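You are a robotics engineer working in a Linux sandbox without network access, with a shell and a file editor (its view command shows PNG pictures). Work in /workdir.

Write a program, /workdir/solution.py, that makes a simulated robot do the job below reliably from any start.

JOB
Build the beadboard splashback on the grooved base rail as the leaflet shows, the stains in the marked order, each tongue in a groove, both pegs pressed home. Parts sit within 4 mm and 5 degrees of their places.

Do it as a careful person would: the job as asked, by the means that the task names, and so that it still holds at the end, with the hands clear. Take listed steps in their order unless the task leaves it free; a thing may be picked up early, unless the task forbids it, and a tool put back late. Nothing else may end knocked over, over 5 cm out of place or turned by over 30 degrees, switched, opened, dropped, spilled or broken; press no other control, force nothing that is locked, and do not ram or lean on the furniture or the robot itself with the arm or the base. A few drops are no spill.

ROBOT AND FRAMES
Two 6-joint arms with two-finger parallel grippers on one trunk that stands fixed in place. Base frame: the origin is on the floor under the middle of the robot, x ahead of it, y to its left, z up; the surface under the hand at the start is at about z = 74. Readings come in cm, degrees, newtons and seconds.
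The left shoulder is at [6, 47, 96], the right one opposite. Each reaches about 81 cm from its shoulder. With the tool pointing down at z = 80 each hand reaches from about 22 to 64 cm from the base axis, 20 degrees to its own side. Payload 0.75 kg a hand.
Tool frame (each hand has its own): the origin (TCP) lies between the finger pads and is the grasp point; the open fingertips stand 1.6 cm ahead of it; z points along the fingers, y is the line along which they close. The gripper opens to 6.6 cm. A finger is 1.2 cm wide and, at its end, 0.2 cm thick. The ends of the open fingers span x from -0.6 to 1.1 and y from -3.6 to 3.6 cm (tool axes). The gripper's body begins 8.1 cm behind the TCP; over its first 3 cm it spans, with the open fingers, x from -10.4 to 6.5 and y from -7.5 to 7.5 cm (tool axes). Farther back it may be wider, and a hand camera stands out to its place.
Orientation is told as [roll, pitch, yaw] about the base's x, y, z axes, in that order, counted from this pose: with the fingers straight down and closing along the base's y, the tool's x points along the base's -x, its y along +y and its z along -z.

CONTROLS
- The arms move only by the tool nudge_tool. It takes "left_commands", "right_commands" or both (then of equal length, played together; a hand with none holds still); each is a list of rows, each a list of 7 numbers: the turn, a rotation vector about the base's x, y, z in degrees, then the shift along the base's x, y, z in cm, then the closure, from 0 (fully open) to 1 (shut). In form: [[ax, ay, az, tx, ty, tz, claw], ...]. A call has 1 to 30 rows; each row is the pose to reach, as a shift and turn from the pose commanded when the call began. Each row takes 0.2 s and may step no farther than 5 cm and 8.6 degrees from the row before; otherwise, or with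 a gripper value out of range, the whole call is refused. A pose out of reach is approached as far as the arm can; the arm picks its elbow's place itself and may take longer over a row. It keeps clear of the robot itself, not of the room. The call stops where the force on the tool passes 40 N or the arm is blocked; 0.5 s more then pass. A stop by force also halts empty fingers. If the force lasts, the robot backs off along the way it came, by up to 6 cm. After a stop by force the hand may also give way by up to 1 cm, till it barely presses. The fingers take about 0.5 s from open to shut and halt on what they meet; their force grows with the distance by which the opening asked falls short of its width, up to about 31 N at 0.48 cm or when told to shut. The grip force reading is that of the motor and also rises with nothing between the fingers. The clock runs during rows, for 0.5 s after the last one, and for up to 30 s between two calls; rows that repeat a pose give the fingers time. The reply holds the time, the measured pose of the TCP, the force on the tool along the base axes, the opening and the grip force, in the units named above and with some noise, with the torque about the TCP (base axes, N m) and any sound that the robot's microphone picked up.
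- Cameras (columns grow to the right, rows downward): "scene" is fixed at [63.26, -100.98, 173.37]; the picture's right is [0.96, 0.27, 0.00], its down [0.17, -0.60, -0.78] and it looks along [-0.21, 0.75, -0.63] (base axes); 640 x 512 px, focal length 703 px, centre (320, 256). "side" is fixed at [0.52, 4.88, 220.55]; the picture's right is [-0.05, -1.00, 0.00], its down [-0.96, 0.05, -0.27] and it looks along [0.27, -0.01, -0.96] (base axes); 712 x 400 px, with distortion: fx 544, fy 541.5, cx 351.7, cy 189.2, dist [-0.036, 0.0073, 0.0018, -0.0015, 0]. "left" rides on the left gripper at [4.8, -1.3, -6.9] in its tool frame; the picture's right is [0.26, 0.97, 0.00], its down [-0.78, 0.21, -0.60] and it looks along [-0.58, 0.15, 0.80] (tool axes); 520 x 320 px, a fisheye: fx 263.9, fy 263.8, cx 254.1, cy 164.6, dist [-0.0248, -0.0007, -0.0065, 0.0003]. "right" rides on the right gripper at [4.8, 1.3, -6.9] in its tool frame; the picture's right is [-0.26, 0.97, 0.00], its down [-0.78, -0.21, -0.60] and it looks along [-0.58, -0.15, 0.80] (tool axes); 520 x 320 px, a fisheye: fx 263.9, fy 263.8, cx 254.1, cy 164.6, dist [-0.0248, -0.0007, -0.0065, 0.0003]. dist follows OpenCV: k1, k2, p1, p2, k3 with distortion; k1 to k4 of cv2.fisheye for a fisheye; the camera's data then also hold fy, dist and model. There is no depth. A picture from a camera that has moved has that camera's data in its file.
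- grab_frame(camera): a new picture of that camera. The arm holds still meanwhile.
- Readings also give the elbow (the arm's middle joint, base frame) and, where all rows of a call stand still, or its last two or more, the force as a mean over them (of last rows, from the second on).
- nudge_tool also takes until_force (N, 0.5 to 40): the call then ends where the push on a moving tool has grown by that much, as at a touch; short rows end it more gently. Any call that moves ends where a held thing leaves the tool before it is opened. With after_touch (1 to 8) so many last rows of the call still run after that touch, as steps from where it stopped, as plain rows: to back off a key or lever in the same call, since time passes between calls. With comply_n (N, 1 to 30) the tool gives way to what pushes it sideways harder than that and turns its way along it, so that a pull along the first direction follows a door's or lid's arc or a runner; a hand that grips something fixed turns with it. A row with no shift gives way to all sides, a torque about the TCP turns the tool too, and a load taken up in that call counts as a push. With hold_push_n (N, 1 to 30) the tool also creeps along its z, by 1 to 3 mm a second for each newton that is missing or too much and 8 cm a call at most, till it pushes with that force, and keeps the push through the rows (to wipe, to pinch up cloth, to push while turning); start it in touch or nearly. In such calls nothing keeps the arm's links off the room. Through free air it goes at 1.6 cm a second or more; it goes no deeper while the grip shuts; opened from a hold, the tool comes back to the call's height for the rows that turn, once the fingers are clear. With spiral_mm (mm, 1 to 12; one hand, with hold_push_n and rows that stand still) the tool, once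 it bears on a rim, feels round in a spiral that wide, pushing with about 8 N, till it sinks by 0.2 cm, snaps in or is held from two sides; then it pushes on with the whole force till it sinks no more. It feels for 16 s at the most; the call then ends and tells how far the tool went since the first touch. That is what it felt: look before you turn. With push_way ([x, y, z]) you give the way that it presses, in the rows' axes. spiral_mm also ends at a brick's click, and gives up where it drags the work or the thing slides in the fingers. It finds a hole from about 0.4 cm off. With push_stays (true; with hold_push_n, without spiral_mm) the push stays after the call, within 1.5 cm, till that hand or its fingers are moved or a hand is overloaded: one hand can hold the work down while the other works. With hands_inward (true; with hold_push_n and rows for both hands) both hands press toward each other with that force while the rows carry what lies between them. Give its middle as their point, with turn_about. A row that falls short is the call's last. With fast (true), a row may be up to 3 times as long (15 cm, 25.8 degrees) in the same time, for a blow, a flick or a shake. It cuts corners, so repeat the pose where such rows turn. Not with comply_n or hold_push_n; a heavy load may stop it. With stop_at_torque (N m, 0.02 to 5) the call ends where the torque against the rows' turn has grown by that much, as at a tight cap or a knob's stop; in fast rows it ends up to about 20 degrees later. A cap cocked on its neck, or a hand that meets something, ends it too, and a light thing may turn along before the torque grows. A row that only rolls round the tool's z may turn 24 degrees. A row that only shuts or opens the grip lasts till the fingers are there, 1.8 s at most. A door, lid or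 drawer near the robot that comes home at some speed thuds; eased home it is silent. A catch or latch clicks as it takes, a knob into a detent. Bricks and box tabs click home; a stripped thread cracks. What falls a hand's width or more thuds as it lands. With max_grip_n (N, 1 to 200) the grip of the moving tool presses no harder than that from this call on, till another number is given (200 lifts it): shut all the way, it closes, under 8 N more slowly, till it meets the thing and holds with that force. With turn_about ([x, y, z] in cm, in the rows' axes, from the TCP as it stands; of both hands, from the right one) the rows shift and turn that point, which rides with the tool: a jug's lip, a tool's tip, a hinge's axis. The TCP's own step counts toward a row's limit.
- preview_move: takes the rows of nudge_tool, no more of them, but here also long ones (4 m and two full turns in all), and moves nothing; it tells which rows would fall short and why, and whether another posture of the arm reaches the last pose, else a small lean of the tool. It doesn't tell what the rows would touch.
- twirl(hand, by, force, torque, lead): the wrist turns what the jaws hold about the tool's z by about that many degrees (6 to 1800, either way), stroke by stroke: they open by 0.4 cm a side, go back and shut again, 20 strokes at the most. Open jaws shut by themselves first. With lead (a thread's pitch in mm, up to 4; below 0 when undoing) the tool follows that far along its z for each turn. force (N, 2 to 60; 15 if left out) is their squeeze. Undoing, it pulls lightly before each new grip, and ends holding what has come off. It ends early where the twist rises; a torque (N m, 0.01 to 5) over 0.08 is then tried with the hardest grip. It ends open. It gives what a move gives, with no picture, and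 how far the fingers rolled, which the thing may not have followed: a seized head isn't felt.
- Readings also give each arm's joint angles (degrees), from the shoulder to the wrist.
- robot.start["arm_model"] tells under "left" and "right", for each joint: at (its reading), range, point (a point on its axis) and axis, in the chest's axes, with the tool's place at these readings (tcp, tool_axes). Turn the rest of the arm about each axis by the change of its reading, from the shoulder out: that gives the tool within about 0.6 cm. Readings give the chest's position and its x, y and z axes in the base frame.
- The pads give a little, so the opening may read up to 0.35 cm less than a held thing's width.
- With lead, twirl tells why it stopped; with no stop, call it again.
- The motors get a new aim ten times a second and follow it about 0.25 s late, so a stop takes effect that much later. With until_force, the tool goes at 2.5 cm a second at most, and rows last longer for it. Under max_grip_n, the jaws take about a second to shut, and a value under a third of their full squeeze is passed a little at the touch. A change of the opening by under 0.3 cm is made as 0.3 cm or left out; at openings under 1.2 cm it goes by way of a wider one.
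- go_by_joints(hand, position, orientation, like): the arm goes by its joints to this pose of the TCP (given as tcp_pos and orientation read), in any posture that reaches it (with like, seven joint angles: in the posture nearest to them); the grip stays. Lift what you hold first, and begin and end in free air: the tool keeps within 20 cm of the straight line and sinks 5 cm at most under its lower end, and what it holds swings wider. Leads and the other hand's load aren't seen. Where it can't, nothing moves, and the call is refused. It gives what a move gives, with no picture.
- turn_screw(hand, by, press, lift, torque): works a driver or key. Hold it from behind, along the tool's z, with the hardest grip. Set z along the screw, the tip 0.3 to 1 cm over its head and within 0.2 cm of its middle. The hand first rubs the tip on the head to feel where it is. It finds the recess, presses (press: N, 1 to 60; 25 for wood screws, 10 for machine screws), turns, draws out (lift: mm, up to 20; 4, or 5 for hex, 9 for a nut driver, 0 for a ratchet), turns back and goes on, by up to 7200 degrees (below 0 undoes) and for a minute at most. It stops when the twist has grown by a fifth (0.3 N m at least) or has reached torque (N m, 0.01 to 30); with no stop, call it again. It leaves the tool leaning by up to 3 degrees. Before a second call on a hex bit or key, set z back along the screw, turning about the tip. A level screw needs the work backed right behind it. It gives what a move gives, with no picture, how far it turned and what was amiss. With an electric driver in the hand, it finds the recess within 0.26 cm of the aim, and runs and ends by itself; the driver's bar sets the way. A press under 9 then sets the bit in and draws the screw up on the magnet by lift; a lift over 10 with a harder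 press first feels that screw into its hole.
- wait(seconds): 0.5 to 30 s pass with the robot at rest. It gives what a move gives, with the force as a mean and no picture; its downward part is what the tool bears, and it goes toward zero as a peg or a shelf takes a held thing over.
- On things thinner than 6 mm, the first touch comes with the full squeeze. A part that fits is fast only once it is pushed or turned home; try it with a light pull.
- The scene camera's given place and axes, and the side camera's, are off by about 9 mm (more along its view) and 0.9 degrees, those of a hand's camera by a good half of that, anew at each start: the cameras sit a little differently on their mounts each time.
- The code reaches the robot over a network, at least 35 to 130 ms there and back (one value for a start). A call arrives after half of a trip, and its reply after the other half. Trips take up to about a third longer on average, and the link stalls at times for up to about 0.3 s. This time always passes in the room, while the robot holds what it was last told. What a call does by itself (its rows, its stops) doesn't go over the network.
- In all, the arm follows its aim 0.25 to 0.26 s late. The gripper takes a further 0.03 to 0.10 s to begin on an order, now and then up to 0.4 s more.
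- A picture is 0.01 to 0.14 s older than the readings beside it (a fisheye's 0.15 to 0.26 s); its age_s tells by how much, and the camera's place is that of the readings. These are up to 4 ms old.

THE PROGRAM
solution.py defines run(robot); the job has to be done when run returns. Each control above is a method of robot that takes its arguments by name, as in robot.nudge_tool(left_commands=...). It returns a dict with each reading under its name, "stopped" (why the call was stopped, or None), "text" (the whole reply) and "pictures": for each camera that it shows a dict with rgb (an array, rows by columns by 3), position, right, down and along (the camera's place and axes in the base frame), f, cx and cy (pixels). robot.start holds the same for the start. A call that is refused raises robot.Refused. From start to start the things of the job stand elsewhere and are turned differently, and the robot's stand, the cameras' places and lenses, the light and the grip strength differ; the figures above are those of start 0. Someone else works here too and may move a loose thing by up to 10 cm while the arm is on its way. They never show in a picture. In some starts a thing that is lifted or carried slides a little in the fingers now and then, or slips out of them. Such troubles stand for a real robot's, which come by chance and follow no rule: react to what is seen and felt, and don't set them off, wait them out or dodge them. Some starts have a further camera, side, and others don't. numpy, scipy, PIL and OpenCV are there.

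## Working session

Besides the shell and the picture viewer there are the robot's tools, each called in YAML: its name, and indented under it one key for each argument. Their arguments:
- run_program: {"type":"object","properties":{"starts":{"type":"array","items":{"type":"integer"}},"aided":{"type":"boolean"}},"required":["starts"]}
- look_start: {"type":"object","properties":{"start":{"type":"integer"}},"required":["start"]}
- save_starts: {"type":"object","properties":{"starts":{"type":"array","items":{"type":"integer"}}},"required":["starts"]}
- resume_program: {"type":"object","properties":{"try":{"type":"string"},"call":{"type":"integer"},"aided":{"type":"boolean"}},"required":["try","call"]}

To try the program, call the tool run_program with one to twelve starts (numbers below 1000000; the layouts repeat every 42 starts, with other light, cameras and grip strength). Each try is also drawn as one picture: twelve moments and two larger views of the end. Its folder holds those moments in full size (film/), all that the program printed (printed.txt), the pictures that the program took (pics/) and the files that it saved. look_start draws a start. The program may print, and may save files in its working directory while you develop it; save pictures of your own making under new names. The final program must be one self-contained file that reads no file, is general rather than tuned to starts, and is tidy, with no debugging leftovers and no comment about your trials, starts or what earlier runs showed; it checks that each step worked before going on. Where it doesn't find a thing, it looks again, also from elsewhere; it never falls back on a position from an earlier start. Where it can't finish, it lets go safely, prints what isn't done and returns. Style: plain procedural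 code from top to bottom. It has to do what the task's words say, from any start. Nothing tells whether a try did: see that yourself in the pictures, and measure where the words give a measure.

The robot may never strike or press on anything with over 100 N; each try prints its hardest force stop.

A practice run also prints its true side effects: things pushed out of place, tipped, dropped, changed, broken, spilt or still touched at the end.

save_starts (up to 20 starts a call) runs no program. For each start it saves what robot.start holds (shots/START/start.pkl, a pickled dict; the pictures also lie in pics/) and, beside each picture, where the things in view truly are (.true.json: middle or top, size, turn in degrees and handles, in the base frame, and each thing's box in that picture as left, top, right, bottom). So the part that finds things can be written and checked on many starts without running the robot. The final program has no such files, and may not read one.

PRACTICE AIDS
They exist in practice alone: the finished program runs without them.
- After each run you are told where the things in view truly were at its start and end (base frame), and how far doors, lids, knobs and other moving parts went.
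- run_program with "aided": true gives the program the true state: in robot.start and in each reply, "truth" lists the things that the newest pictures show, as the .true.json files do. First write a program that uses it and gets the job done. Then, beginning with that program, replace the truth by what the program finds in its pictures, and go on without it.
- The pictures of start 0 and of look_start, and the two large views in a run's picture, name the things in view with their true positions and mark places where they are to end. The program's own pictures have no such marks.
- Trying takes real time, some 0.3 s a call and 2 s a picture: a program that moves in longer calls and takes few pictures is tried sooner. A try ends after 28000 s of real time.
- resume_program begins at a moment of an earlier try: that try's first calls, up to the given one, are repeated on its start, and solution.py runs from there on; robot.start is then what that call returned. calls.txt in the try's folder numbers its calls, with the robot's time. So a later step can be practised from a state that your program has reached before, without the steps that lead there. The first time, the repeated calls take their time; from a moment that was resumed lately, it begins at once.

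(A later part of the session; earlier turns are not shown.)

run_program:
  starts: [253,256,258,263,268,271,274,277,279,283,284,291]

```text
start 253: the program ran to its end; ended at 2836 s after 1142 calls; force stops 0; side effects: none; picture: runs/037_start253/film.png
truly, at the start (base frame, cm): bare pine board middle [51.6, 38.1, 82.5], turned -90.0 degrees; honey pine board middle [34.8, -30.5, 82.5], turned -90.0 degrees; bare pine board middle [57.2, -30.5, 82.5], turned -90.0 degrees; honey pine board middle [34.8, 40.5, 82.5], turned -90.0 degrees; walnut pine board middle [46.0, 40.5, 82.5], turned -90.0 degrees; walnut pine board middle [51.6, -32.9, 82.5], turned -90.0 degrees; honey pine board middle [40.4, -32.9, 82.5], turned -90.0 degrees; bare pine board middle [40.4, 38.1, 82.5], turned -90.0 degrees; honey pine board middle [57.2, 40.5, 82.5], turned -90.0 degrees; bare pine board middle [46.0, -30.5, 82.5], turned -90.0 degrees; tongued post middle [39.2, 7.1, 75.3], turned -177.0 degrees; grooved post middle [33.7, -13.1, 75.3], turned -14.0 degrees; cap rail middle [47.5, 1.6, 75.1], turned -87.0 degrees; locking peg middle [59.0, 0.4, 74.8], turned 84.0 degrees; locking peg middle [36.3, 25.4, 74.8], turned -135.0 degrees
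truly, at the end (base frame, cm): bare pine board middle [54.5, 14.9, 84.6], turned -90.0 degrees; honey pine board middle [54.5, 10.5, 84.6], turned -90.0 degrees; bare pine board middle [54.5, -15.9, 84.6], turned -90.0 degrees; honey pine board middle [54.5, 19.3, 84.6], turned -90.0 degrees; walnut pine board middle [54.5, 6.1, 84.6], turned -90.0 degrees; walnut pine board middle [54.5, 1.7, 84.6], turned -90.0 degrees; honey pine board middle [54.5, -2.7, 84.6], turned -90.0 degrees; bare pine board middle [54.5, 23.7, 84.6], turned -90.0 degrees; honey pine board middle [54.5, -11.5, 84.6], turned -90.0 degrees; bare pine board middle [54.5, -7.1, 84.6], turned -90.0 degrees; tongued post middle [54.5, 27.7, 83.8], turned -90.0 degrees; grooved post middle [54.5, -19.9, 83.8], turned -90.0 degrees; cap rail middle [54.5, 4.0, 92.7], turned -90.0 degrees; locking peg middle [29.1, -2.1, 74.8], turned 67.0 degrees; locking peg middle [50.0, 49.7, 75.9], turned -129.0 degrees
Not done: left peg, right peg (the peg is nowhere to be seen).
['1727s a thing on the table has been moved', '2072s the peg is not to be seen in its place', '2188s the peg is no longer where it was', '2261s the peg is nowhere to be seen', '2342s the peg is nowhere to be seen', '2423s the peg is nowhere to be seen', '2503s the peg is nowhere to be seen', '2586s the peg is nowhere to be seen', '2667s the peg is nowhere to be seen', '2748s the peg is nowhere to be seen', '2830s the peg is nowhere to be seen', '2830s the peg is nowhere to be seen']

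start 256: the program ran to its end; ended at 1499 s after 589 calls; force stops 0; side effects: none; picture: runs/037_start256/film.png
truly, at the start (base frame, cm): bare pine board middle [46.6, 28.1, 82.5], turned -90.0 degrees; honey pine board middle [29.8, -40.5, 82.5], turned -90.0 degrees; bare pine board middle [52.2, -40.5, 82.5], turned -90.0 degrees; honey pine board middle [29.8, 30.5, 82.5], turned -90.0 degrees; walnut pine board middle [41.0, 30.5, 82.5], turned -90.0 degrees; walnut pine board middle [46.6, -42.9, 82.5], turned -90.0 degrees; honey pine board middle [35.4, -42.9, 82.5], turned -90.0 degrees; bare pine board middle [35.4, 28.1, 82.5], turned -90.0 degrees; honey pine board middle [52.2, 30.5, 82.5], turned -90.0 degrees; bare pine board middle [41.0, -40.5, 82.5], turned -90.0 degrees; tongued post middle [30.3, 13.6, 75.3], turned -176.0 degrees; grooved post middle [27.2, -24.3, 75.3], turned 3.0 degrees; cap rail middle [37.5, -6.0, 75.1], turned -90.0 degrees; locking peg middle [43.6, 1.1, 74.8], turned -54.0 degrees; locking peg middle [32.3, -3.0, 74.8], turned 46.0 degrees
truly, at the end (base frame, cm): bare pine board middle [49.5, 4.9, 84.6], turned -90.0 degrees; honey pine board middle [49.5, 0.5, 84.6], turned -90.0 degrees; bare pine board middle [49.5, -25.9, 84.6], turned -90.0 degrees; honey pine board middle [49.5, 9.3, 84.6], turned -90.0 degrees; walnut pine board middle [49.5, -3.9, 84.6], turned -90.0 degrees; walnut pine board middle [49.5, -8.3, 84.6], turned -90.0 degrees; honey pine board middle [49.5, -12.7, 84.6], turned -90.0 degrees; bare pine board middle [49.5, 13.7, 84.6], turned -90.0 degrees; honey pine board middle [49.5, -21.5, 84.6], turned -90.0 degrees; bare pine board middle [49.5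, -17.1, 84.6], turned -90.0 degrees; tongued post middle [49.5, 17.7, 83.8], turned -90.0 degrees; grooved post middle [49.5, -30.0, 83.8], turned -90.0 degrees; cap rail middle [49.5, -6.0, 92.7], turned -90.0 degrees; locking peg middle [49.5, 17.9, 93.1], turned 144.0 degrees; locking peg middle [49.5, -30.0, 93.1], turned -113.0 degrees
The splashback is built.
[]

start 258: the program ran to its end; ended at 1877 s after 724 calls; force stops 0; side effects: none; picture: runs/037_start258/film.png
truly, at the start (base frame, cm): bare pine board middle [46.6, 33.1, 82.5], turned -90.0 degrees; honey pine board middle [29.8, -35.5, 82.5], turned -90.0 degrees; bare pine board middle [52.2, -35.5, 82.5], turned -90.0 degrees; honey pine board middle [29.8, 35.5, 82.5], turned -90.0 degrees; walnut pine board middle [41.0, 35.5, 82.5], turned -90.0 degrees; walnut pine board middle [46.6, -37.9, 82.5], turned -90.0 degrees; honey pine board middle [35.4, -37.9, 82.5], turned -90.0 degrees; bare pine board middle [35.4, 33.1, 82.5], turned -90.0 degrees; honey pine board middle [52.2, 35.5, 82.5], turned -90.0 degrees; bare pine board middle [41.0, -35.5, 82.5], turned -90.0 degrees; tongued post middle [32.9, 12.3, 75.3], turned -153.0 degrees; grooved post middle [31.9, -20.9, 75.3], turned 15.0 degrees; cap rail middle [60.6, 12.7, 75.1], turned 81.0 degrees; locking peg middle [40.5, 24.9, 74.8], turned -129.0 degrees; locking peg middle [61.8, -20.4, 74.8], turned -160.0 degrees
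truly, at the end (base frame, cm): bare pine board middle [49.5, 9.9, 84.6], turned -90.0 degrees; honey pine board middle [49.5, 5.5, 84.6], turned -90.0 degrees; bare pine board middle [49.5, -20.9, 84.6], turned -90.0 degrees; honey pine board middle [49.5, 14.3, 84.6], turned -90.0 degrees; walnut pine board middle [49.5, 1.1, 84.6], turned -90.0 degrees; walnut pine board middle [49.5, -3.3, 84.6], turned -90.0 degrees; honey pine board middle [49.5, -7.7, 84.6], turned -90.0 degrees; bare pine board middle [49.5, 18.7, 84.6], turned -90.0 degrees; honey pine board middle [49.5, -16.5, 84.6], turned -90.0 degrees; bare pine board middle [49.5, -12.1, 84.6], turned -90.0 degrees; tongued post middle [49.5, 22.7, 83.8], turned -90.0 degrees; grooved post middle [49.5, -24.9, 83.8], turned -90.0 degrees; cap rail middle [49.5, -1.0, 92.7], turned 90.0 degrees; locking peg middle [49.5, 22.9, 93.1], turned 111.0 degrees; locking peg middle [49.5, -24.9, 93.1], turned -162.0 degrees
The splashback is built.
['196s a thing on the table has been moved', '351s a thing on the table has been moved']

start 263: the program ran to its end; ended at 2299 s after 857 calls; force stops 0; side effects: none; picture: runs/037_start263/film.png
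truly, at the start (base frame, cm): bare pine board middle [51.6, 38.1, 82.5], turned -90.0 degrees; honey pine board middle [34.8, -30.5, 82.5], turned -90.0 degrees; bare pine board middle [57.2, -30.5, 82.5], turned -90.0 degrees; honey pine board middle [34.8, 40.5, 82.5], turned -90.0 degrees; walnut pine board middle [46.0, 40.5, 82.5], turned -90.0 degrees; walnut pine board middle [51.6, -32.9, 82.5], turned -90.0 degrees; honey pine board middle [40.4, -32.9, 82.5], turned -90.0 degrees; bare pine board middle [40.4, 38.1, 82.5], turned -90.0 degrees; honey pine board middle [57.2, 40.5, 82.5], turned -90.0 degrees; bare pine board middle [46.0, -30.5, 82.5], turned -90.0 degrees; tongued post middle [37.3, 19.9, 75.3], turned 179.0 degrees; grooved post middle [33.4, -14.5, 75.3], turned 17.0 degrees; cap rail middle [46.1, 6.0, 75.1], turned -85.0 degrees; locking peg middle [63.5, 28.7, 74.8], turned 58.0 degrees; locking peg middle [63.1, 13.3, 74.8], turned -164.0 degrees
truly, at the end (base frame, cm): bare pine board middle [54.5, 14.9, 84.6], turned -90.0 degrees; honey pine board middle [54.5, 10.5, 84.6], turned -90.0 degrees; bare pine board middle [65.2, -13.9, 74.6], turned -78.0 degrees; honey pine board middle [54.5, 19.3, 84.6], turned -90.0 degrees; walnut pine board middle [54.5, 6.1, 84.6], turned -90.0 degrees; walnut pine board middle [54.5, 1.7, 84.6], turned -90.0 degrees; honey pine board middle [54.5, -2.7, 84.6], turned -90.0 degrees; bare pine board middle [54.5, 23.7, 84.6], turned -90.0 degrees; honey pine board middle [54.5, -11.5, 84.6], turned -90.0 degrees; bare pine board middle [54.5, -7.1, 84.6], turned -90.0 degrees; tongued post middle [54.5, 27.7, 83.8], turned -90.0 degrees; grooved post middle [54.5, -19.9, 83.8], turned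 -90.0 degrees; cap rail middle [49.4, 3.7, 75.3], turned -89.0 degrees; locking peg middle [30.2, 11.7, 74.8], turned 82.0 degrees; locking peg middle [36.4, -8.0, 74.8], turned -161.0 degrees
Not done: cap, left peg, right peg (the arm did not get where it was sent).
['199s the arm did not get where it was sent', '205s the arm did not get where it was sent', '212s the arm did not get where it was sent', '222s the arm did not get where it was sent', '232s the arm did not get where it was sent', '401s the arm did not get where it was sent', '415s the arm did not get where it was sent', '430s the arm did not get where it was sent', '448s the arm did not get where it was sent', '542s the arm did not get where it was sent', '542s the tongued post cannot be brough

start 268: the program ran to its end; ended at 1481 s after 594 calls; force stops 0; side effects: none; picture: runs/037_start268/film.png
truly, at the start (base frame, cm): bare pine board middle [51.6, 38.1, 82.5], turned -90.0 degrees; honey pine board middle [34.8, -30.5, 82.5], turned -90.0 degrees; bare pine board middle [57.2, -30.5, 82.5], turned -90.0 degrees; honey pine board middle [34.8, 40.5, 82.5], turned -90.0 degrees; walnut pine board middle [46.0, 40.5, 82.5], turned -90.0 degrees; walnut pine board middle [51.6, -32.9, 82.5], turned -90.0 degrees; honey pine board middle [40.4, -32.9, 82.5], turned -90.0 degrees; bare pine board middle [40.4, 38.1, 82.5], turned -90.0 degrees; honey pine board middle [57.2, 40.5, 82.5], turned -90.0 degrees; bare pine board middle [46.0, -30.5, 82.5], turned -90.0 degrees; tongued post middle [33.3, 22.8, 75.3], turned 169.0 degrees; grooved post middle [30.4, -13.2, 75.3], turned 6.0 degrees; cap rail middle [43.6, 1.2, 75.1], turned -89.0 degrees; locking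 peg middle [49.0, 18.9, 74.8], turned -173.0 degrees; locking peg middle [36.4, -6.1, 74.8], turned 132.0 degrees
truly, at the end (base frame, cm): bare pine board middle [54.5, 14.9, 84.6], turned -90.0 degrees; honey pine board middle [54.5, 10.5, 84.6], turned -90.0 degrees; bare pine board middle [54.5, -15.9, 84.6], turned -90.0 degrees; honey pine board middle [54.5, 19.3, 84.6], turned -90.0 degrees; walnut pine board middle [54.5, 6.1, 84.6], turned -90.0 degrees; walnut pine board middle [54.5, 1.7, 84.6], turned -90.0 degrees; honey pine board middle [54.5, -2.7, 84.6], turned -90.0 degrees; bare pine board middle [54.5, 23.7, 84.6], turned -90.0 degrees; honey pine board middle [54.5, -11.5, 84.6], turned -90.0 degrees; bare pine board middle [54.5, -7.1, 84.6], turned -90.0 degrees; tongued post middle [54.5, 27.7, 83.8], turned -90.0 degrees; grooved post middle [54.5, -19.9, 83.8], turned -90.0 degrees; cap rail middle [54.5, 4.0, 92.7], turned -90.0 degrees; locking peg middle [54.5, 27.9, 93.1], turned 129.0 degrees; locking peg middle [54.5, -19.9, 93.1], turned 156.0 degrees
The splashback is built.
[]

start 271: the program ran to its end; ended at 1758 s after 743 calls; force stops 0; side effects: none; picture: runs/037_start271/film.png
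truly, at the start (base frame, cm): bare pine board middle [51.6, 38.1, 82.5], turned -90.0 degrees; honey pine board middle [34.8, -30.5, 82.5], turned -90.0 degrees; bare pine board middle [57.2, -30.5, 82.5], turned -90.0 degrees; honey pine board middle [34.8, 40.5, 82.5], turned -90.0 degrees; walnut pine board middle [46.0, 40.5, 82.5], turned -90.0 degrees; walnut pine board middle [51.6, -32.9, 82.5], turned -90.0 degrees; honey pine board middle [40.4, -32.9, 82.5], turned -90.0 degrees; bare pine board middle [40.4, 38.1, 82.5], turned -90.0 degrees; honey pine board middle [57.2, 40.5, 82.5], turned -90.0 degrees; bare pine board middle [46.0, -30.5, 82.5], turned -90.0 degrees; tongued post middle [30.1, 19.7, 75.3], turned 177.0 degrees; grooved post middle [32.6, -13.2, 75.3], turned 0.0 degrees; cap rail middle [41.5, 2.5, 75.1], turned -86.0 degrees; locking peg middle [59.1, 3.8, 74.8], turned -17.0 degrees; locking peg middle [49.0, 31.0, 74.8], turned -166.0 degrees
truly, at the end (base frame, cm): bare pine board middle [54.5, 14.9, 84.6], turned -90.0 degrees; honey pine board middle [54.5, 10.5, 84.6], turned -90.0 degrees; bare pine board middle [54.5, -16.0, 84.6], turned -90.0 degrees; honey pine board middle [54.5, 19.3, 84.6], turned -90.0 degrees; walnut pine board middle [54.5, 6.1, 84.6], turned -90.0 degrees; walnut pine board middle [54.5, 1.7, 84.6], turned -90.0 degrees; honey pine board middle [54.5, -2.7, 84.6], turned -90.0 degrees; bare pine board middle [54.5, 23.7, 84.6], turned -90.0 degrees; honey pine board middle [54.5, -11.5, 84.6], turned -90.0 degrees; bare pine board middle [54.5, -7.1, 84.6], turned -90.0 degrees; tongued post middle [54.5, 27.7, 83.8], turned -90.0 degrees; grooved post middle [54.5, -19.9, 83.8], turned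 -90.0 degrees; cap rail middle [54.5, 4.1, 92.7], turned -90.0 degrees; locking peg middle [54.5, -19.9, 93.1], turned 133.0 degrees; locking peg middle [54.5, 28.0, 93.1], turned -156.0 degrees
The splashback is built.
['1274s the board does not go in']

start 274: the program ran to its end; ended at 1669 s after 709 calls; force stops 0; side effects: none; picture: runs/037_start274/film.png
truly, at the start (base frame, cm): bare pine board middle [46.6, 28.1, 82.5], turned -90.0 degrees; honey pine board middle [29.8, -40.5, 82.5], turned -90.0 degrees; bare pine board middle [52.2, -40.5, 82.5], turned -90.0 degrees; honey pine board middle [29.8, 30.5, 82.5], turned -90.0 degrees; walnut pine board middle [41.0, 30.5, 82.5], turned -90.0 degrees; walnut pine board middle [46.6, -42.9, 82.5], turned -90.0 degrees; honey pine board middle [35.4, -42.9, 82.5], turned -90.0 degrees; bare pine board middle [35.4, 28.1, 82.5], turned -90.0 degrees; honey pine board middle [52.2, 30.5, 82.5], turned -90.0 degrees; bare pine board middle [41.0, -40.5, 82.5], turned -90.0 degrees; tongued post middle [38.5, -0.9, 75.3], turned -158.0 degrees; grooved post middle [36.8, -20.9, 75.3], turned -5.0 degrees; cap rail middle [62.1, -22.3, 75.1], turned 83.0 degrees; locking peg middle [56.1, 8.6, 74.8], turned -139.0 degrees; locking peg middle [31.3, 12.7, 74.8], turned 45.0 degrees
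truly, at the end (base frame, cm): bare pine board middle [49.5, 4.9, 84.6], turned -90.0 degrees; honey pine board middle [49.5, 0.5, 84.6], turned -90.0 degrees; bare pine board middle [49.5, -25.9, 84.6], turned -90.0 degrees; honey pine board middle [49.5, 9.3, 84.6], turned -90.0 degrees; walnut pine board middle [49.5, -3.9, 84.6], turned -90.0 degrees; walnut pine board middle [49.5, -8.3, 84.6], turned -90.0 degrees; honey pine board middle [49.5, -12.7, 84.6], turned -90.0 degrees; bare pine board middle [49.5, 13.7, 84.6], turned -90.0 degrees; honey pine board middle [49.5, -21.5, 84.6], turned -90.0 degrees; bare pine board middle [49.5, -17.1, 84.6], turned -90.0 degrees; tongued post middle [49.5, 17.7, 83.8], turned -90.0 degrees; grooved post middle [49.5, -29.9, 83.8], turned -90.0 degrees; cap rail middle [49.5, -6.0, 92.7], turned 90.0 degrees; locking peg middle [49.5, -29.9, 93.1], turned -168.0 degrees; locking peg middle [49.5, 18.0, 93.2], turned -174.0 degrees
The splashback is built.
[]

start 277: the program ran to its end; ended at 2128 s after 814 calls; force stops 0; side effects: none; picture: runs/037_start277/film.png
truly, at the start (base frame, cm): bare pine board middle [51.6, 23.1, 82.5], turned -90.0 degrees; honey pine board middle [34.8, -45.5, 82.5], turned -90.0 degrees; bare pine board middle [57.2, -45.5, 82.5], turned -90.0 degrees; honey pine board middle [34.8, 25.5, 82.5], turned -90.0 degrees; walnut pine board middle [46.0, 25.5, 82.5], turned -90.0 degrees; walnut pine board middle [51.6, -47.9, 82.5], turned -90.0 degrees; honey pine board middle [40.4, -47.9, 82.5], turned -90.0 degrees; bare pine board middle [40.4, 23.1, 82.5], turned -90.0 degrees; honey pine board middle [57.2, 25.5, 82.5], turned -90.0 degrees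; bare pine board middle [46.0, -45.5, 82.5], turned -90.0 degrees; tongued post middle [30.8, 7.1, 75.3], turned 176.0 degrees; grooved post middle [34.1, -27.4, 75.3], turned 3.0 degrees; cap rail middle [42.0, -10.2, 75.1], turned -89.0 degrees; locking peg middle [58.8, -14.5, 74.8], turned 123.0 degrees; locking peg middle [60.7, -2.8, 74.8], turned -170.0 degrees
truly, at the end (base frame, cm): bare pine board middle [54.5, -0.1, 84.6], turned -90.0 degrees; honey pine board middle [54.5, -4.5, 84.6], turned -90.0 degrees; bare pine board middle [54.5, -30.9, 84.6], turned -90.0 degrees; honey pine board middle [54.5, 4.3, 84.6], turned -90.0 degrees; walnut pine board middle [54.5, -8.9, 84.6], turned -90.0 degrees; walnut pine board middle [54.5, -13.3, 84.6], turned -90.0 degrees; honey pine board middle [54.5, -17.7, 84.6], turned -90.0 degrees; bare pine board middle [54.5, 8.7, 84.6], turned -90.0 degrees; honey pine board middle [54.5, -26.5, 84.6], turned -90.0 degrees; bare pine board middle [54.5, -22.1, 84.6], turned -90.0 degrees; tongued post middle [54.5, 12.7, 83.8], turned -90.0 degrees; grooved post middle [54.5, -34.9, 83.8], turned -90.0 degrees; cap rail middle [54.5, -11.0, 92.7], turned -90.0 degrees; locking peg middle [54.5, -34.9, 93.1], turned -131.0 degrees; locking peg middle [54.5, 13.0, 93.1], turned 117.0 degrees
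The splashback is built.
['635s the tongued post is no longer where it was', '696s the tongued post slipped out of the fingers']

start 279: the program ran to its end; ended at 1544 s after 632 calls; force stops 0; side effects: none; picture: runs/037_start279/film.png
truly, at the start (base frame, cm): bare pine board middle [46.6, 38.1, 82.5], turned -90.0 degrees; honey pine board middle [29.8, -30.5, 82.5], turned -90.0 degrees; bare pine board middle [52.2, -30.5, 82.5], turned -90.0 degrees; honey pine board middle [29.8, 40.5, 82.5], turned -90.0 degrees; walnut pine board middle [41.0, 40.5, 82.5], turned -90.0 degrees; walnut pine board middle [46.6, -32.9, 82.5], turned -90.0 degrees; honey pine board middle [35.4, -32.9, 82.5], turned -90.0 degrees; bare pine board middle [35.4, 38.1, 82.5], turned -90.0 degrees; honey pine board middle [52.2, 40.5, 82.5], turned -90.0 degrees; bare pine board middle [41.0, -30.5, 82.5], turned -90.0 degrees; tongued post middle [29.3, 23.2, 75.3], turned -177.0 degrees; grooved post middle [30.6, -12.4, 75.3], turned 26.0 degrees; cap rail middle [42.0, 2.2, 75.1], turned -93.0 degrees; locking peg middle [37.1, 32.5, 74.8], turned 94.0 degrees; locking peg middle [63.7, 13.5, 74.8], turned -42.0 degrees
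truly, at the end (base frame, cm): bare pine board middle [49.5, 14.9, 84.6], turned -90.0 degrees; honey pine board middle [49.5, 10.5, 84.6], turned -90.0 degrees; bare pine board middle [49.5, -15.9, 84.6], turned -90.0 degrees; honey pine board middle [49.5, 19.3, 84.6], turned -90.0 degrees; walnut pine board middle [49.5, 6.1, 84.6], turned -90.0 degrees; walnut pine board middle [49.5, 1.7, 84.6], turned -90.0 degrees; honey pine board middle [49.5, -2.7, 84.6], turned -90.0 degrees; bare pine board middle [49.5, 23.7, 84.6], turned -90.0 degrees; honey pine board middle [49.5, -11.5, 84.6], turned -90.0 degrees; bare pine board middle [49.5, -7.1, 84.6], turned -90.0 degrees; tongued post middle [49.5, 27.7, 83.8], turned -90.0 degrees; grooved post middle [49.5, -19.9, 83.8], turned -90.0 degrees; cap rail middle [49.5, 4.0, 92.7], turned -90.0 degrees; locking peg middle [49.5, 28.0, 93.1], turned 98.0 degrees; locking peg middle [49.5, -19.9, 93.1], turned 155.0 degrees
The splashback is built.
[]

start 283: the program ran to its end; ended at 1935 s after 785 calls; force stops 0; side effects: none; picture: runs/037_start283/film.png
truly, at the start (base frame, cm): bare pine board middle [51.6, 38.1, 82.5], turned -90.0 degrees; honey pine board middle [34.8, -30.5, 82.5], turned -90.0 degrees; bare pine board middle [57.2, -30.5, 82.5], turned -90.0 degrees; honey pine board middle [34.8, 40.5, 82.5], turned -90.0 degrees; walnut pine board middle [46.0, 40.5, 82.5], turned -90.0 degrees; walnut pine board middle [51.6, -32.9, 82.5], turned -90.0 degrees; honey pine board middle [40.4, -32.9, 82.5], turned -90.0 degrees; bare pine board middle [40.4, 38.1, 82.5], turned -90.0 degrees; honey pine board middle [57.2, 40.5, 82.5], turned -90.0 degrees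; bare pine board middle [46.0, -30.5, 82.5], turned -90.0 degrees; tongued post middle [32.2, 21.2, 75.3], turned 177.0 degrees; grooved post middle [31.5, -11.4, 75.3], turned 5.0 degrees; cap rail middle [39.6, 6.4, 75.1], turned -92.0 degrees; locking peg middle [64.5, 3.9, 74.8], turned 85.0 degrees; locking peg middle [48.2, 6.2, 74.8], turned -174.0 degrees
truly, at the end (base frame, cm): bare pine board middle [54.5, 14.9, 84.6], turned -90.0 degrees; honey pine board middle [54.5, 10.5, 84.6], turned -90.0 degrees; bare pine board middle [54.5, -16.0, 84.6], turned -90.0 degrees; honey pine board middle [54.5, 19.3, 84.6], turned -90.0 degrees; walnut pine board middle [54.5, 6.1, 84.6], turned -90.0 degrees; walnut pine board middle [54.5, 1.7, 84.6], turned -90.0 degrees; honey pine board middle [54.5, -2.7, 84.6], turned -90.0 degrees; bare pine board middle [54.5, 23.7, 84.6], turned -90.0 degrees; honey pine board middle [54.5, -11.5, 84.6], turned -90.0 degrees; bare pine board middle [54.5, -7.1, 84.6], turned -90.0 degrees; tongued post middle [54.5, 27.7, 83.8], turned -90.0 degrees; grooved post middle [54.5, -19.9, 83.8], turned -90.0 degrees; cap rail middle [54.5, 4.0, 92.7], turned -90.0 degrees; locking peg middle [54.5, -19.9, 93.1], turned 107.0 degrees; locking peg middle [54.5, 28.0, 93.1], turned 99.0 degrees
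The splashback is built.
[]

start 284: the program ran to its end; ended at 1786 s after 696 calls; force stops 5, the hardest at 51 N; side effects: none; picture: runs/037_start284/film.png
truly, at the start (base frame, cm): bare pine board middle [56.6, 43.1, 82.5], turned -90.0 degrees; honey pine board middle [39.8, -25.5, 82.5], turned -90.0 degrees; bare pine board middle [62.2, -25.5, 82.5], turned -90.0 degrees; honey pine board middle [39.8, 45.5, 82.5], turned -90.0 degrees; walnut pine board middle [51.0, 45.5, 82.5], turned -90.0 degrees; walnut pine board middle [56.6, -27.9, 82.5], turned -90.0 degrees; honey pine board middle [45.4, -27.9, 82.5], turned -90.0 degrees; bare pine board middle [45.4, 43.1, 82.5], turned -90.0 degrees; honey pine board middle [62.2, 45.5, 82.5], turned -90.0 degrees; bare pine board middle [51.0, -25.5, 82.5], turned -90.0 degrees; tongued post middle [37.5, 28.5, 75.3], turned -175.0 degrees; grooved post middle [35.0, -6.0, 75.3], turned -1.0 degrees; cap rail middle [48.6, 7.8, 75.1], turned 97.0 degrees; locking peg middle [68.4, 27.9, 74.8], turned 117.0 degrees; locking peg middle [34.1, 11.9, 74.8], turned 176.0 degrees
truly, at the end (base frame, cm): bare pine board middle [59.5, 19.9, 84.6], turned -90.0 degrees; honey pine board middle [59.5, 15.5, 84.6], turned -90.0 degrees; bare pine board middle [59.5, -10.9, 84.6], turned -90.0 degrees; honey pine board middle [59.5, 24.3, 84.6], turned -90.0 degrees; walnut pine board middle [59.5, 11.1, 84.6], turned -90.0 degrees; walnut pine board middle [59.5, 6.7, 84.6], turned -90.0 degrees; honey pine board middle [59.5, 2.3, 84.6], turned -90.0 degrees; bare pine board middle [59.5, 28.7, 84.6], turned -90.0 degrees; honey pine board middle [59.5, -6.5, 84.6],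 turned -90.0 degrees; bare pine board middle [59.5, -2.1, 84.6], turned -90.0 degrees; tongued post middle [59.5, 32.7, 83.8], turned -90.0 degrees; grooved post middle [59.5, -14.9, 83.8], turned -90.0 degrees; cap rail middle [59.5, 9.0, 92.7], turned 90.0 degrees; locking peg middle [59.5, 33.0, 93.1], turned 126.0 degrees; locking peg middle [59.5, -14.9, 93.1], turned 153.0 degrees
The splashback is built.
['1003s a board jams in the slot']

start 291: the program ran to its end; ended at 1591 s after 633 calls; force stops 0; side effects: none; picture: runs/037_start291/film.png
truly, at the start (base frame, cm): bare pine board middle [51.6, 28.1, 82.5], turned -90.0 degrees; honey pine board middle [34.8, -40.5, 82.5], turned -90.0 degrees; bare pine board middle [57.2, -40.5, 82.5], turned -90.0 degrees; honey pine board middle [34.8, 30.5, 82.5], turned -90.0 degrees; walnut pine board middle [46.0, 30.5, 82.5], turned -90.0 degrees; walnut pine board middle [51.6, -42.9, 82.5], turned -90.0 degrees; honey pine board middle [40.4, -42.9, 82.5], turned -90.0 degrees; bare pine board middle [40.4, 28.1, 82.5], turned -90.0 degrees; honey pine board middle [57.2, 30.5, 82.5], turned -90.0 degrees; bare pine board middle [46.0, -40.5, 82.5], turned -90.0 degrees; tongued post middle [32.1, 12.7, 75.3], turned -167.0 degrees; grooved post middle [34.7, -22.4, 75.3], turned 0.0 degrees; cap rail middle [44.6, -8.5, 75.1], turned 82.0 degrees; locking peg middle [28.2, -4.2, 74.8], turned 82.0 degrees; locking peg middle [28.8, -27.0, 74.8], turned 117.0 degrees
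truly, at the end (base frame, cm): bare pine board middle [54.5, 4.9, 84.6], turned -90.0 degrees; honey pine board middle [54.5, 0.5, 84.6], turned -90.0 degrees; bare pine board middle [54.5, -25.9, 84.6], turned -90.0 degrees; honey pine board middle [54.5, 9.3, 84.6], turned -90.0 degrees; walnut pine board middle [54.5, -3.9, 84.6], turned -90.0 degrees; walnut pine board middle [54.5, -8.3, 84.6], turned -90.0 degrees; honey pine board middle [54.5, -12.7, 84.6], turned -90.0 degrees; bare pine board middle [54.5, 13.7, 84.6], turned -90.0 degrees; honey pine board middle [54.5, -21.5, 84.6], turned -90.0 degrees; bare pine board middle [54.5, -17.1, 84.6], turned -90.0 degrees; tongued post middle [54.5, 17.7, 83.8], turned -90.0 degrees; grooved post middle [54.5, -29.9, 83.8], turned -90.0 degrees; cap rail middle [54.5, -6.0, 92.7], turned 90.0 degrees; locking peg middle [54.5, 18.0, 93.2], turned -179.0 degrees; locking peg middle [54.5, -29.9, 93.1], turned 164.0 degrees
The splashback is built.
[]
```

```bash
cd /workdir; grep -vE "\] fit |wood|  shut|saved" runs/037_start263/log.txt | sed -n '9,60p' | cut -c1-420
```

```text
[89s c30] groove 0.477736 7
[89s c30] > settle_tongue tongued post@[-16.  -16.9   1.3]
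[96s c34] tongue lead 0.39
[96s c34] marks ['bare', 'honey', 'bare', 'honey', 'walnut', 'walnut', 'honey', 'bare', 'honey', 'bare']
[96s c34] things fixture@[ 0. -0.  0.]:fixed board/honey@[-36.5 -19.7   8.5]:rack board/bare@[-34.1 -14.1   8.5]:rack board/walnut@[-36.5  -8.5   8.5]:rack board/bare@[-34.1  -2.9   8.5]:rack board/honey@[-36.5   2.7   8.5]:rack board/honey@[ 34.5 -19.7   8.5]:rack board/honey@[ 36.9 -14.1   8.5]:rack board/bare@[34.5 -8.5  8.5]:rack board/walnut@[36.9 -2.9  8.5]:rack board/bare@[34.5  2.7  8.5]:rack cap@[-2.  -8.4  
[96s c34] > park_cap cap@[-2.  -8.4  1.1]
[96s c34] > lay_down cap@[-2.  -8.4  1.1] . .
[124s c35] > pick_up left cap@[-2.  -8.4  1.1] .
[157s c50] > park_peg peg@[-9.2  8.7  0.8]
[157s c50] > lay_down peg@[-9.2  8.7  0.8] . . .
[187s c52]   peggrasp 0 0 20
[187s c52] > pick_up left peg@[-9.2  8.7  0.8] .
[199s c55]   !! pick_up Setback the arm did not get where it was sent ['pick_up:1631', 'close_on:1582', 'travel:866', 'glide:2689', 'glide:845', 'send:825']
[199s c55] > recover
[199s c55] > search peg@[-9.2  8.7  0.8]
[205s c56]   !! search Setback the arm did not get where it was sent ['search:2385', 'look_at:996', 'travel:866', 'glide:2689', 'glide:845', 'send:825']
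[205s c56] > recover
[205s c56] > search peg@[-9.2  8.7  0.8]
[212s c60]   !! search Setback the arm did not get where it was sent ['search:2385', 'look_at:996', 'travel:866', 'glide:2689', 'glide:845', 'send:825']
[212s c60] > recover
[212s c60] > search peg@[-9.2  8.7  0.8]
[222s c63]   !! search Setback the arm did not get where it was sent ['search:2385', 'look_at:996', 'travel:866', 'glide:2689', 'glide:845', 'send:825']
[222s c63] > recover
[222s c63] > search peg@[-9.2  8.7  0.8]
[232s c66]   !! search Setback the arm did not get where it was sent ['search:2385', 'look_at:996', 'travel:866', 'glide:2689', 'glide:845', 'send:825']
[232s c66] > recover
[232s c66] > search peg@[-9.2  8.7  0.8]
[247s c72] find peg@[-9.2  8.6  0.8] True [ 0.  1. -0.] [16]
[256s c74] > park_peg peg@[-9.2  8.6  0.8]
[256s c74] > lay_down peg@[-9.2  8.6  0.8] . . .
[256s c74]   peggrasp 0 0 -20
[256s c74] > pick_up left peg@[-9.2  8.6  0.8] .
[304s c90] > park_peg peg@[-24.7   9.    0.8]
[304s c90] > lay_down peg@[-24.7   9.    0.8] . . .
[320s c91]   peggrasp 0 0 -10
[320s c91] > pick_up left peg@[-24.7   9.    0.8] .
[358s c107] > stand_post tongued post@[-16.  -17.    1.3] -1
[382s c109] > pick_up left tongued post@[-16.  -17.    1.3] .
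[396s c116] > hand_over left . .
[401s c117]   !! hand_over Setback the arm did not get where it was sent ['hand_over:1676', 'travel:866', 'glide:2689', 'glide:845', 'send:825']
[401s c117] > recover
[401s c117] > stand_post tongued post@[ 12.1 -10.5  36.2] -1
[401s c117] > hand_over left . .
[415s c118]   !! hand_over Setback the arm did not get where it was sent ['hand_over:1676', 'travel:866', 'glide:2689', 'glide:845', 'send:825']
[415s c118] > recover
[415s c118] > set_aside tongued post@[ 12.5 -10.7  35.3]
[415s c118] > lay_down tongued post@[ 12.5 -10.7  35.3] . .
[430s c119]   !! lay_down Setback the arm did not get where it was sent ['lay_down:2141', 'carry_to:1706', 'travel:866', 'glide:2689', 'glide:845', 'send:825']
[430s c119] > recover
[430s c119] > stand_post tongued post@[ 7.2 -9.2 20.8] -1
[430s c119] > hand_over left . .
[448s c120]   !! hand_over Setback the arm did not get where it was sent ['hand_over:1676', 'travel:866', 'glide:2689', 'glide:845', 'send:825']
```

```bash
cd /workdir && sed -n '/> set_peg/,$p' runs/037_start253/log.txt | grep -v "fit peg hand" | head -60 | cut -c1-200; echo; grep -B7 -A3 STOP runs/037_start284/log.txt | grep -v "\] fit\|wood" | cut -c1-200 | head -60
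```

```text
[1898s c712] > set_peg peg@[-21.4 -18.2   0.8]
[1898s c712] > take_peg peg@[-21.4 -18.2   0.8] left
[1904s c713]   peggrasp 0 10 25
[1904s c713] > pick_up left peg@[-21.4 -18.2   0.8] .
[1913s c717] fit peg table [386] 0.84 L48 [ 0.05 -0.   -0.12  0.    0.01  0.  ]
[1922s c722]   shut [ 0.03 -0.04  0.02 -0.13 -0.05 -0.12] [1.43]
[1926s c723] > start_peg peg@[-21.4 -18.3   5.2] left
[1941s c730]   hole [-0.06  0.02 -0.06] [388, 389]
[1956s c742]   steady [-0.04  0.02  0.11] aim [-0.05 -0.09  0.02] tilt 0.14727482492588537
[1957s c743]   follow False [ 0.12 -0.02  1.17 -0.61 -0.41  0.19] [0.  0.5 6.6]
[1966s c751]   steady [-0.04 -0.01 -0.08] aim [-0.04 -0.17 -0.03] tilt 0.176239517122722
[1967s c752]   follow False [ 0.2   0.1   1.24 -0.6  -0.72  0.39] [1.5 1.  7. ]
[1986s c769]   steady [-0.02  0.02 -0.2 ] aim [-0.12 -0.17  0.08] tilt 0.4959175426526778
[1987s c770]   follow False [ 0.25  0.12  1.11 -0.33 -0.08  0.46] [1.3 1.9 6.5]
[2000s c781]   steady [ 0.01 -0.02 -0.08] aim [-0.06 -0.29  0.03] tilt 0.31603695682973115
[2001s c782]   follow False [ 0.11  0.24  0.99 -0.05 -0.31  0.38] [1.1 1.4 6.1]
[2022s c799]   steady [-0.01 -0.12 -0.04] aim [-0.03 -0.14  0.13] tilt 0.36514254853686934
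[2023s c800]   follow False [ 0.14 -0.09  1.09 -0.44 -0.25  0.12] [-0.1  0.2  6.4]
[2043s c817]   steady [-0.09  0.09 -0.12] aim [-0.05 -0.19 -0.01] tilt 0.4054860650039986
[2046s c819]   follow False [ 0.19  0.07  0.46  0.04 -0.55  0.17] [1.3 1.5 6.6]
[2049s c821] > press_down peg@[-24.    0.   20.4] . 22
[2057s c824]   come_up left -0.03 [ 1.1 -0.9  3.6]
[2059s c825]   press [-0.49  0.29 -1.14  0.89  1.85  0.25] [1.8 0.2 3.2]
[2060s c826]   press [-0.45  0.3  -1.25  0.87  1.86  0.45] [ 3.7 -1.9 13.8]
[2062s c827]   press [-0.57  0.34 -1.24  0.87  2.06  0.55] [ 1.2 -0.9 18.8]
[2063s c828]   press [-0.57  0.34 -1.24  0.87  2.06  0.56] [ 2.4 -1.2 18.2]
[2072s c832] fit peg panel [397] 0.00 L20 [-0. -0. -0.  0. -0.  0.]
[2072s c832] fit peg panel [398] 0.62 L11 [-0.48  0.   -0.86  0.02  0.23 -0.  ]
[2072s c832]   wood peg None 0.00 0.99 833
[2072s c832]   !! set_peg Setback the peg is not to be seen in its place ['set_peg:2070', 'inspect:2650', 'inspect:1776']
[2072s c832] > recover
[2072s c832] > search peg@[-24.    0.   19.1]
[2079s c836] fit peg panel [399, 400] 0.21 L37 [-0.38  0.01 -0.01 -0.04 -0.32 -0.  ]
[2079s c836] fit peg panel [401, 402] 0.40 L29 [-0.08  0.02 -0.61 -0.35 -0.09  0.  ]
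[2079s c836]   wood peg None 0.00 1.00 1530
[2088s c840] fit peg panel [403, 404] 0.18 L69 [ 0.02 -0.01  0.04  0.05  0.    0.  ]
[2088s c840] fit peg panel [405, 406] 0.18 L72 [-0.02 -0.01  0.12  0.4   0.02  0.  ]
[2088s c840]   wood peg None 0.00 0.24 1594
[2116s c849] find peg@[-24.    0.   19.1] False [-0. -0.  1.] [407]
[2174s c874] find peg@[-46.9  -4.9   0.8] True [ 0.  1. -0.] [408]
[2181s c875] > set_peg peg@[-46.9  -4.9   0.8]
[2181s c875] > take_peg peg@[-46.9  -4.9   0.8] left
[2181s c875]   peggrasp 0 0 25
[2181s c875] > pick_up left peg@[-46.9  -4.9   0.8] .
[2188s c878] fit peg table [409] 0.36 L49 [ 0.03  0.   -0.12 -0.   -1.23  0.  ]
[2188s c878] fit peg table [410] 0.35 L49 [-0.02  0.   -0.19 -0.    1.48 -0.  ]
[2188s c878]   !! pick_up Setback the peg is no longer where it was ['pick_up:1631', 'close_on:1584', 'confirm:1556']
[2188s c878] > recover
[2188s c878] > search peg@[-47.   -5.    0.8]
[2202s c885] find peg@[-47.   -5.    0.8] False [ 0.  1. -0.] [411]
[2261s c910] find peg@[-47.   -5.    0.8] False [ 0.  1. -0.] [412]
[2261s c910]   !! search Setback the peg is nowhere to be seen ['search:2387']
[2261s c910] > recover
[2261s c910] > search peg@[-47.   -5.    0.8]
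[2284s c918] find peg@[-47.   -5.    0.8] False [ 0.  1. -0.] [413]
[2342s c943] find peg@[-47.   -5.    0.8] False [ 0.  1. -0.] [414]
[2342s c943]   !! search Setback the peg is nowhere to be seen ['search:2387']
[2342s c943] > recover
[2342s c943] > search peg@[-47.   -5.    0.8]
[2366s c951] find peg@[-47.   -5.    0.8] False [ 0.  1. -0.] [415]

[850s c317]   tight left 99 [-1.13 -0.68 -0.4   0.16  0.77  1.41  1.9   1.89  1.47  1.22  1.19  1.38] [3. 3. 3. 3.]
[877s c323]   come_up right 0.10 [-7.2 -8.6  5.9]
[889s c328] inspect board [4.74 0.06 0.18]
[889s c328] > push_board board/walnut@[ 2.6 -0.  10.7] . 2.8 0.8
[907s c333]   come_up left 0.46 [  7.6 -10.4  -7.6]
[913s c334] STOP stopped in row 28 (left hand): the force on the tool passed its limit at 40 [[48.0, 55.0, 0.0, 84.0, -119.0, 46.0, 148.0]]
[913s c334]   rub 0.8955610752423149 1.893311997505023
--
[945s c347] > pick_up right board/walnut@[36.9 -2.9  8.5] .
[959s c354]   shut [ 0.06 -0.1  -0.06  0.08 -0.14 -0.04] [1.07]
[976s c363]   follow True [0.   0.15 0.13 0.26 0.23 0.14] [ 0.7 -0.6  3.8]
[979s c366] > push_board board/walnut@[17.1  0.  10.6] . 2.4 0.5
[1001s c371] STOP stopped in row 16 (right hand): the force on the tool passed its limit at 4 [[45.0, 54.0, 0.0, 75.0, -95.0, 32.0, 90.0]]
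[1001s c371]   come_up right 7.14 [-7.7 -6.7  6.7]
[1003s c372]   !! push_board Setback a board jams in the slot ['push_board:1863']
[1003s c372] > recover
[1003s c372]   tight right 98 [0.32 1.17 2.02 2.35 2.23 2.1  1.96 1.87 1.91 2.09 2.38 2.76] [3. 3. 3. 3.]
[1009s c373] > set_board board/walnut@[14.2  0.  10.6] 5
[1009s c373] > push_board board/walnut@[14.2  0.  10.6] . 2.4 0.5
[1029s c377]   come_up right 0.26 [-6.8 -8.2  5.9]
[1033s c378] STOP stopped in row 19 (right hand): the force on the tool passed its limit at 5 [[49.0, 67.0, 0.0, 49.0, -81.0, 21.0, -18.0]]
[1033s c378]   rub 0.07097448629411612 5.46105483459868
--
[1064s c390]   shut [-0.16 -0.06 -0.14  0.13  0.39 -0.16] [1.07]
[1083s c399]   follow True [-0.01  0.02  0.17  0.53 -0.1  -0.1 ] [11.   4.5  5.7]
[1086s c402] > push_board board/honey@[16.7  0.  10.6] . 2.4 0.5
[1112s c407]   come_up right 0.11 [ -8.4 -11.2   3.9]
[1115s c408] STOP stopped in row 12 (right hand): the force on the tool passed its limit at 4 [[50.0, 64.0, 0.0, 54.0, -76.0, 36.0, 129.0]]
[1115s c408]   rub -0.4721677251206512 6.552176516488624
--
[1159s c427]   shut [-0.09 -0.07 -0.15 -0.14  0.5  -0.03] [1.07]
[1176s c436]   follow True [ 0.02  0.09  0.18 -0.25 -0.31  0.2 ] [2.4 0.5 3.2]
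[1179s c439] > push_board board/bare@[21.   0.1 10.7] . 2.4 0.5
[1204s c444]   come_up right 0.14 [-7.3 -9.4  4.6]
[1207s c445] STOP stopped in row 13 (right hand): the force on the tool passed its limit at 4 [[46.0, 57.0, 0.0, 68.0, -90.0, 32.0, 114.0]]
[1207s c445]   rub -0.5702677705929136 -1.5080702889727615
```

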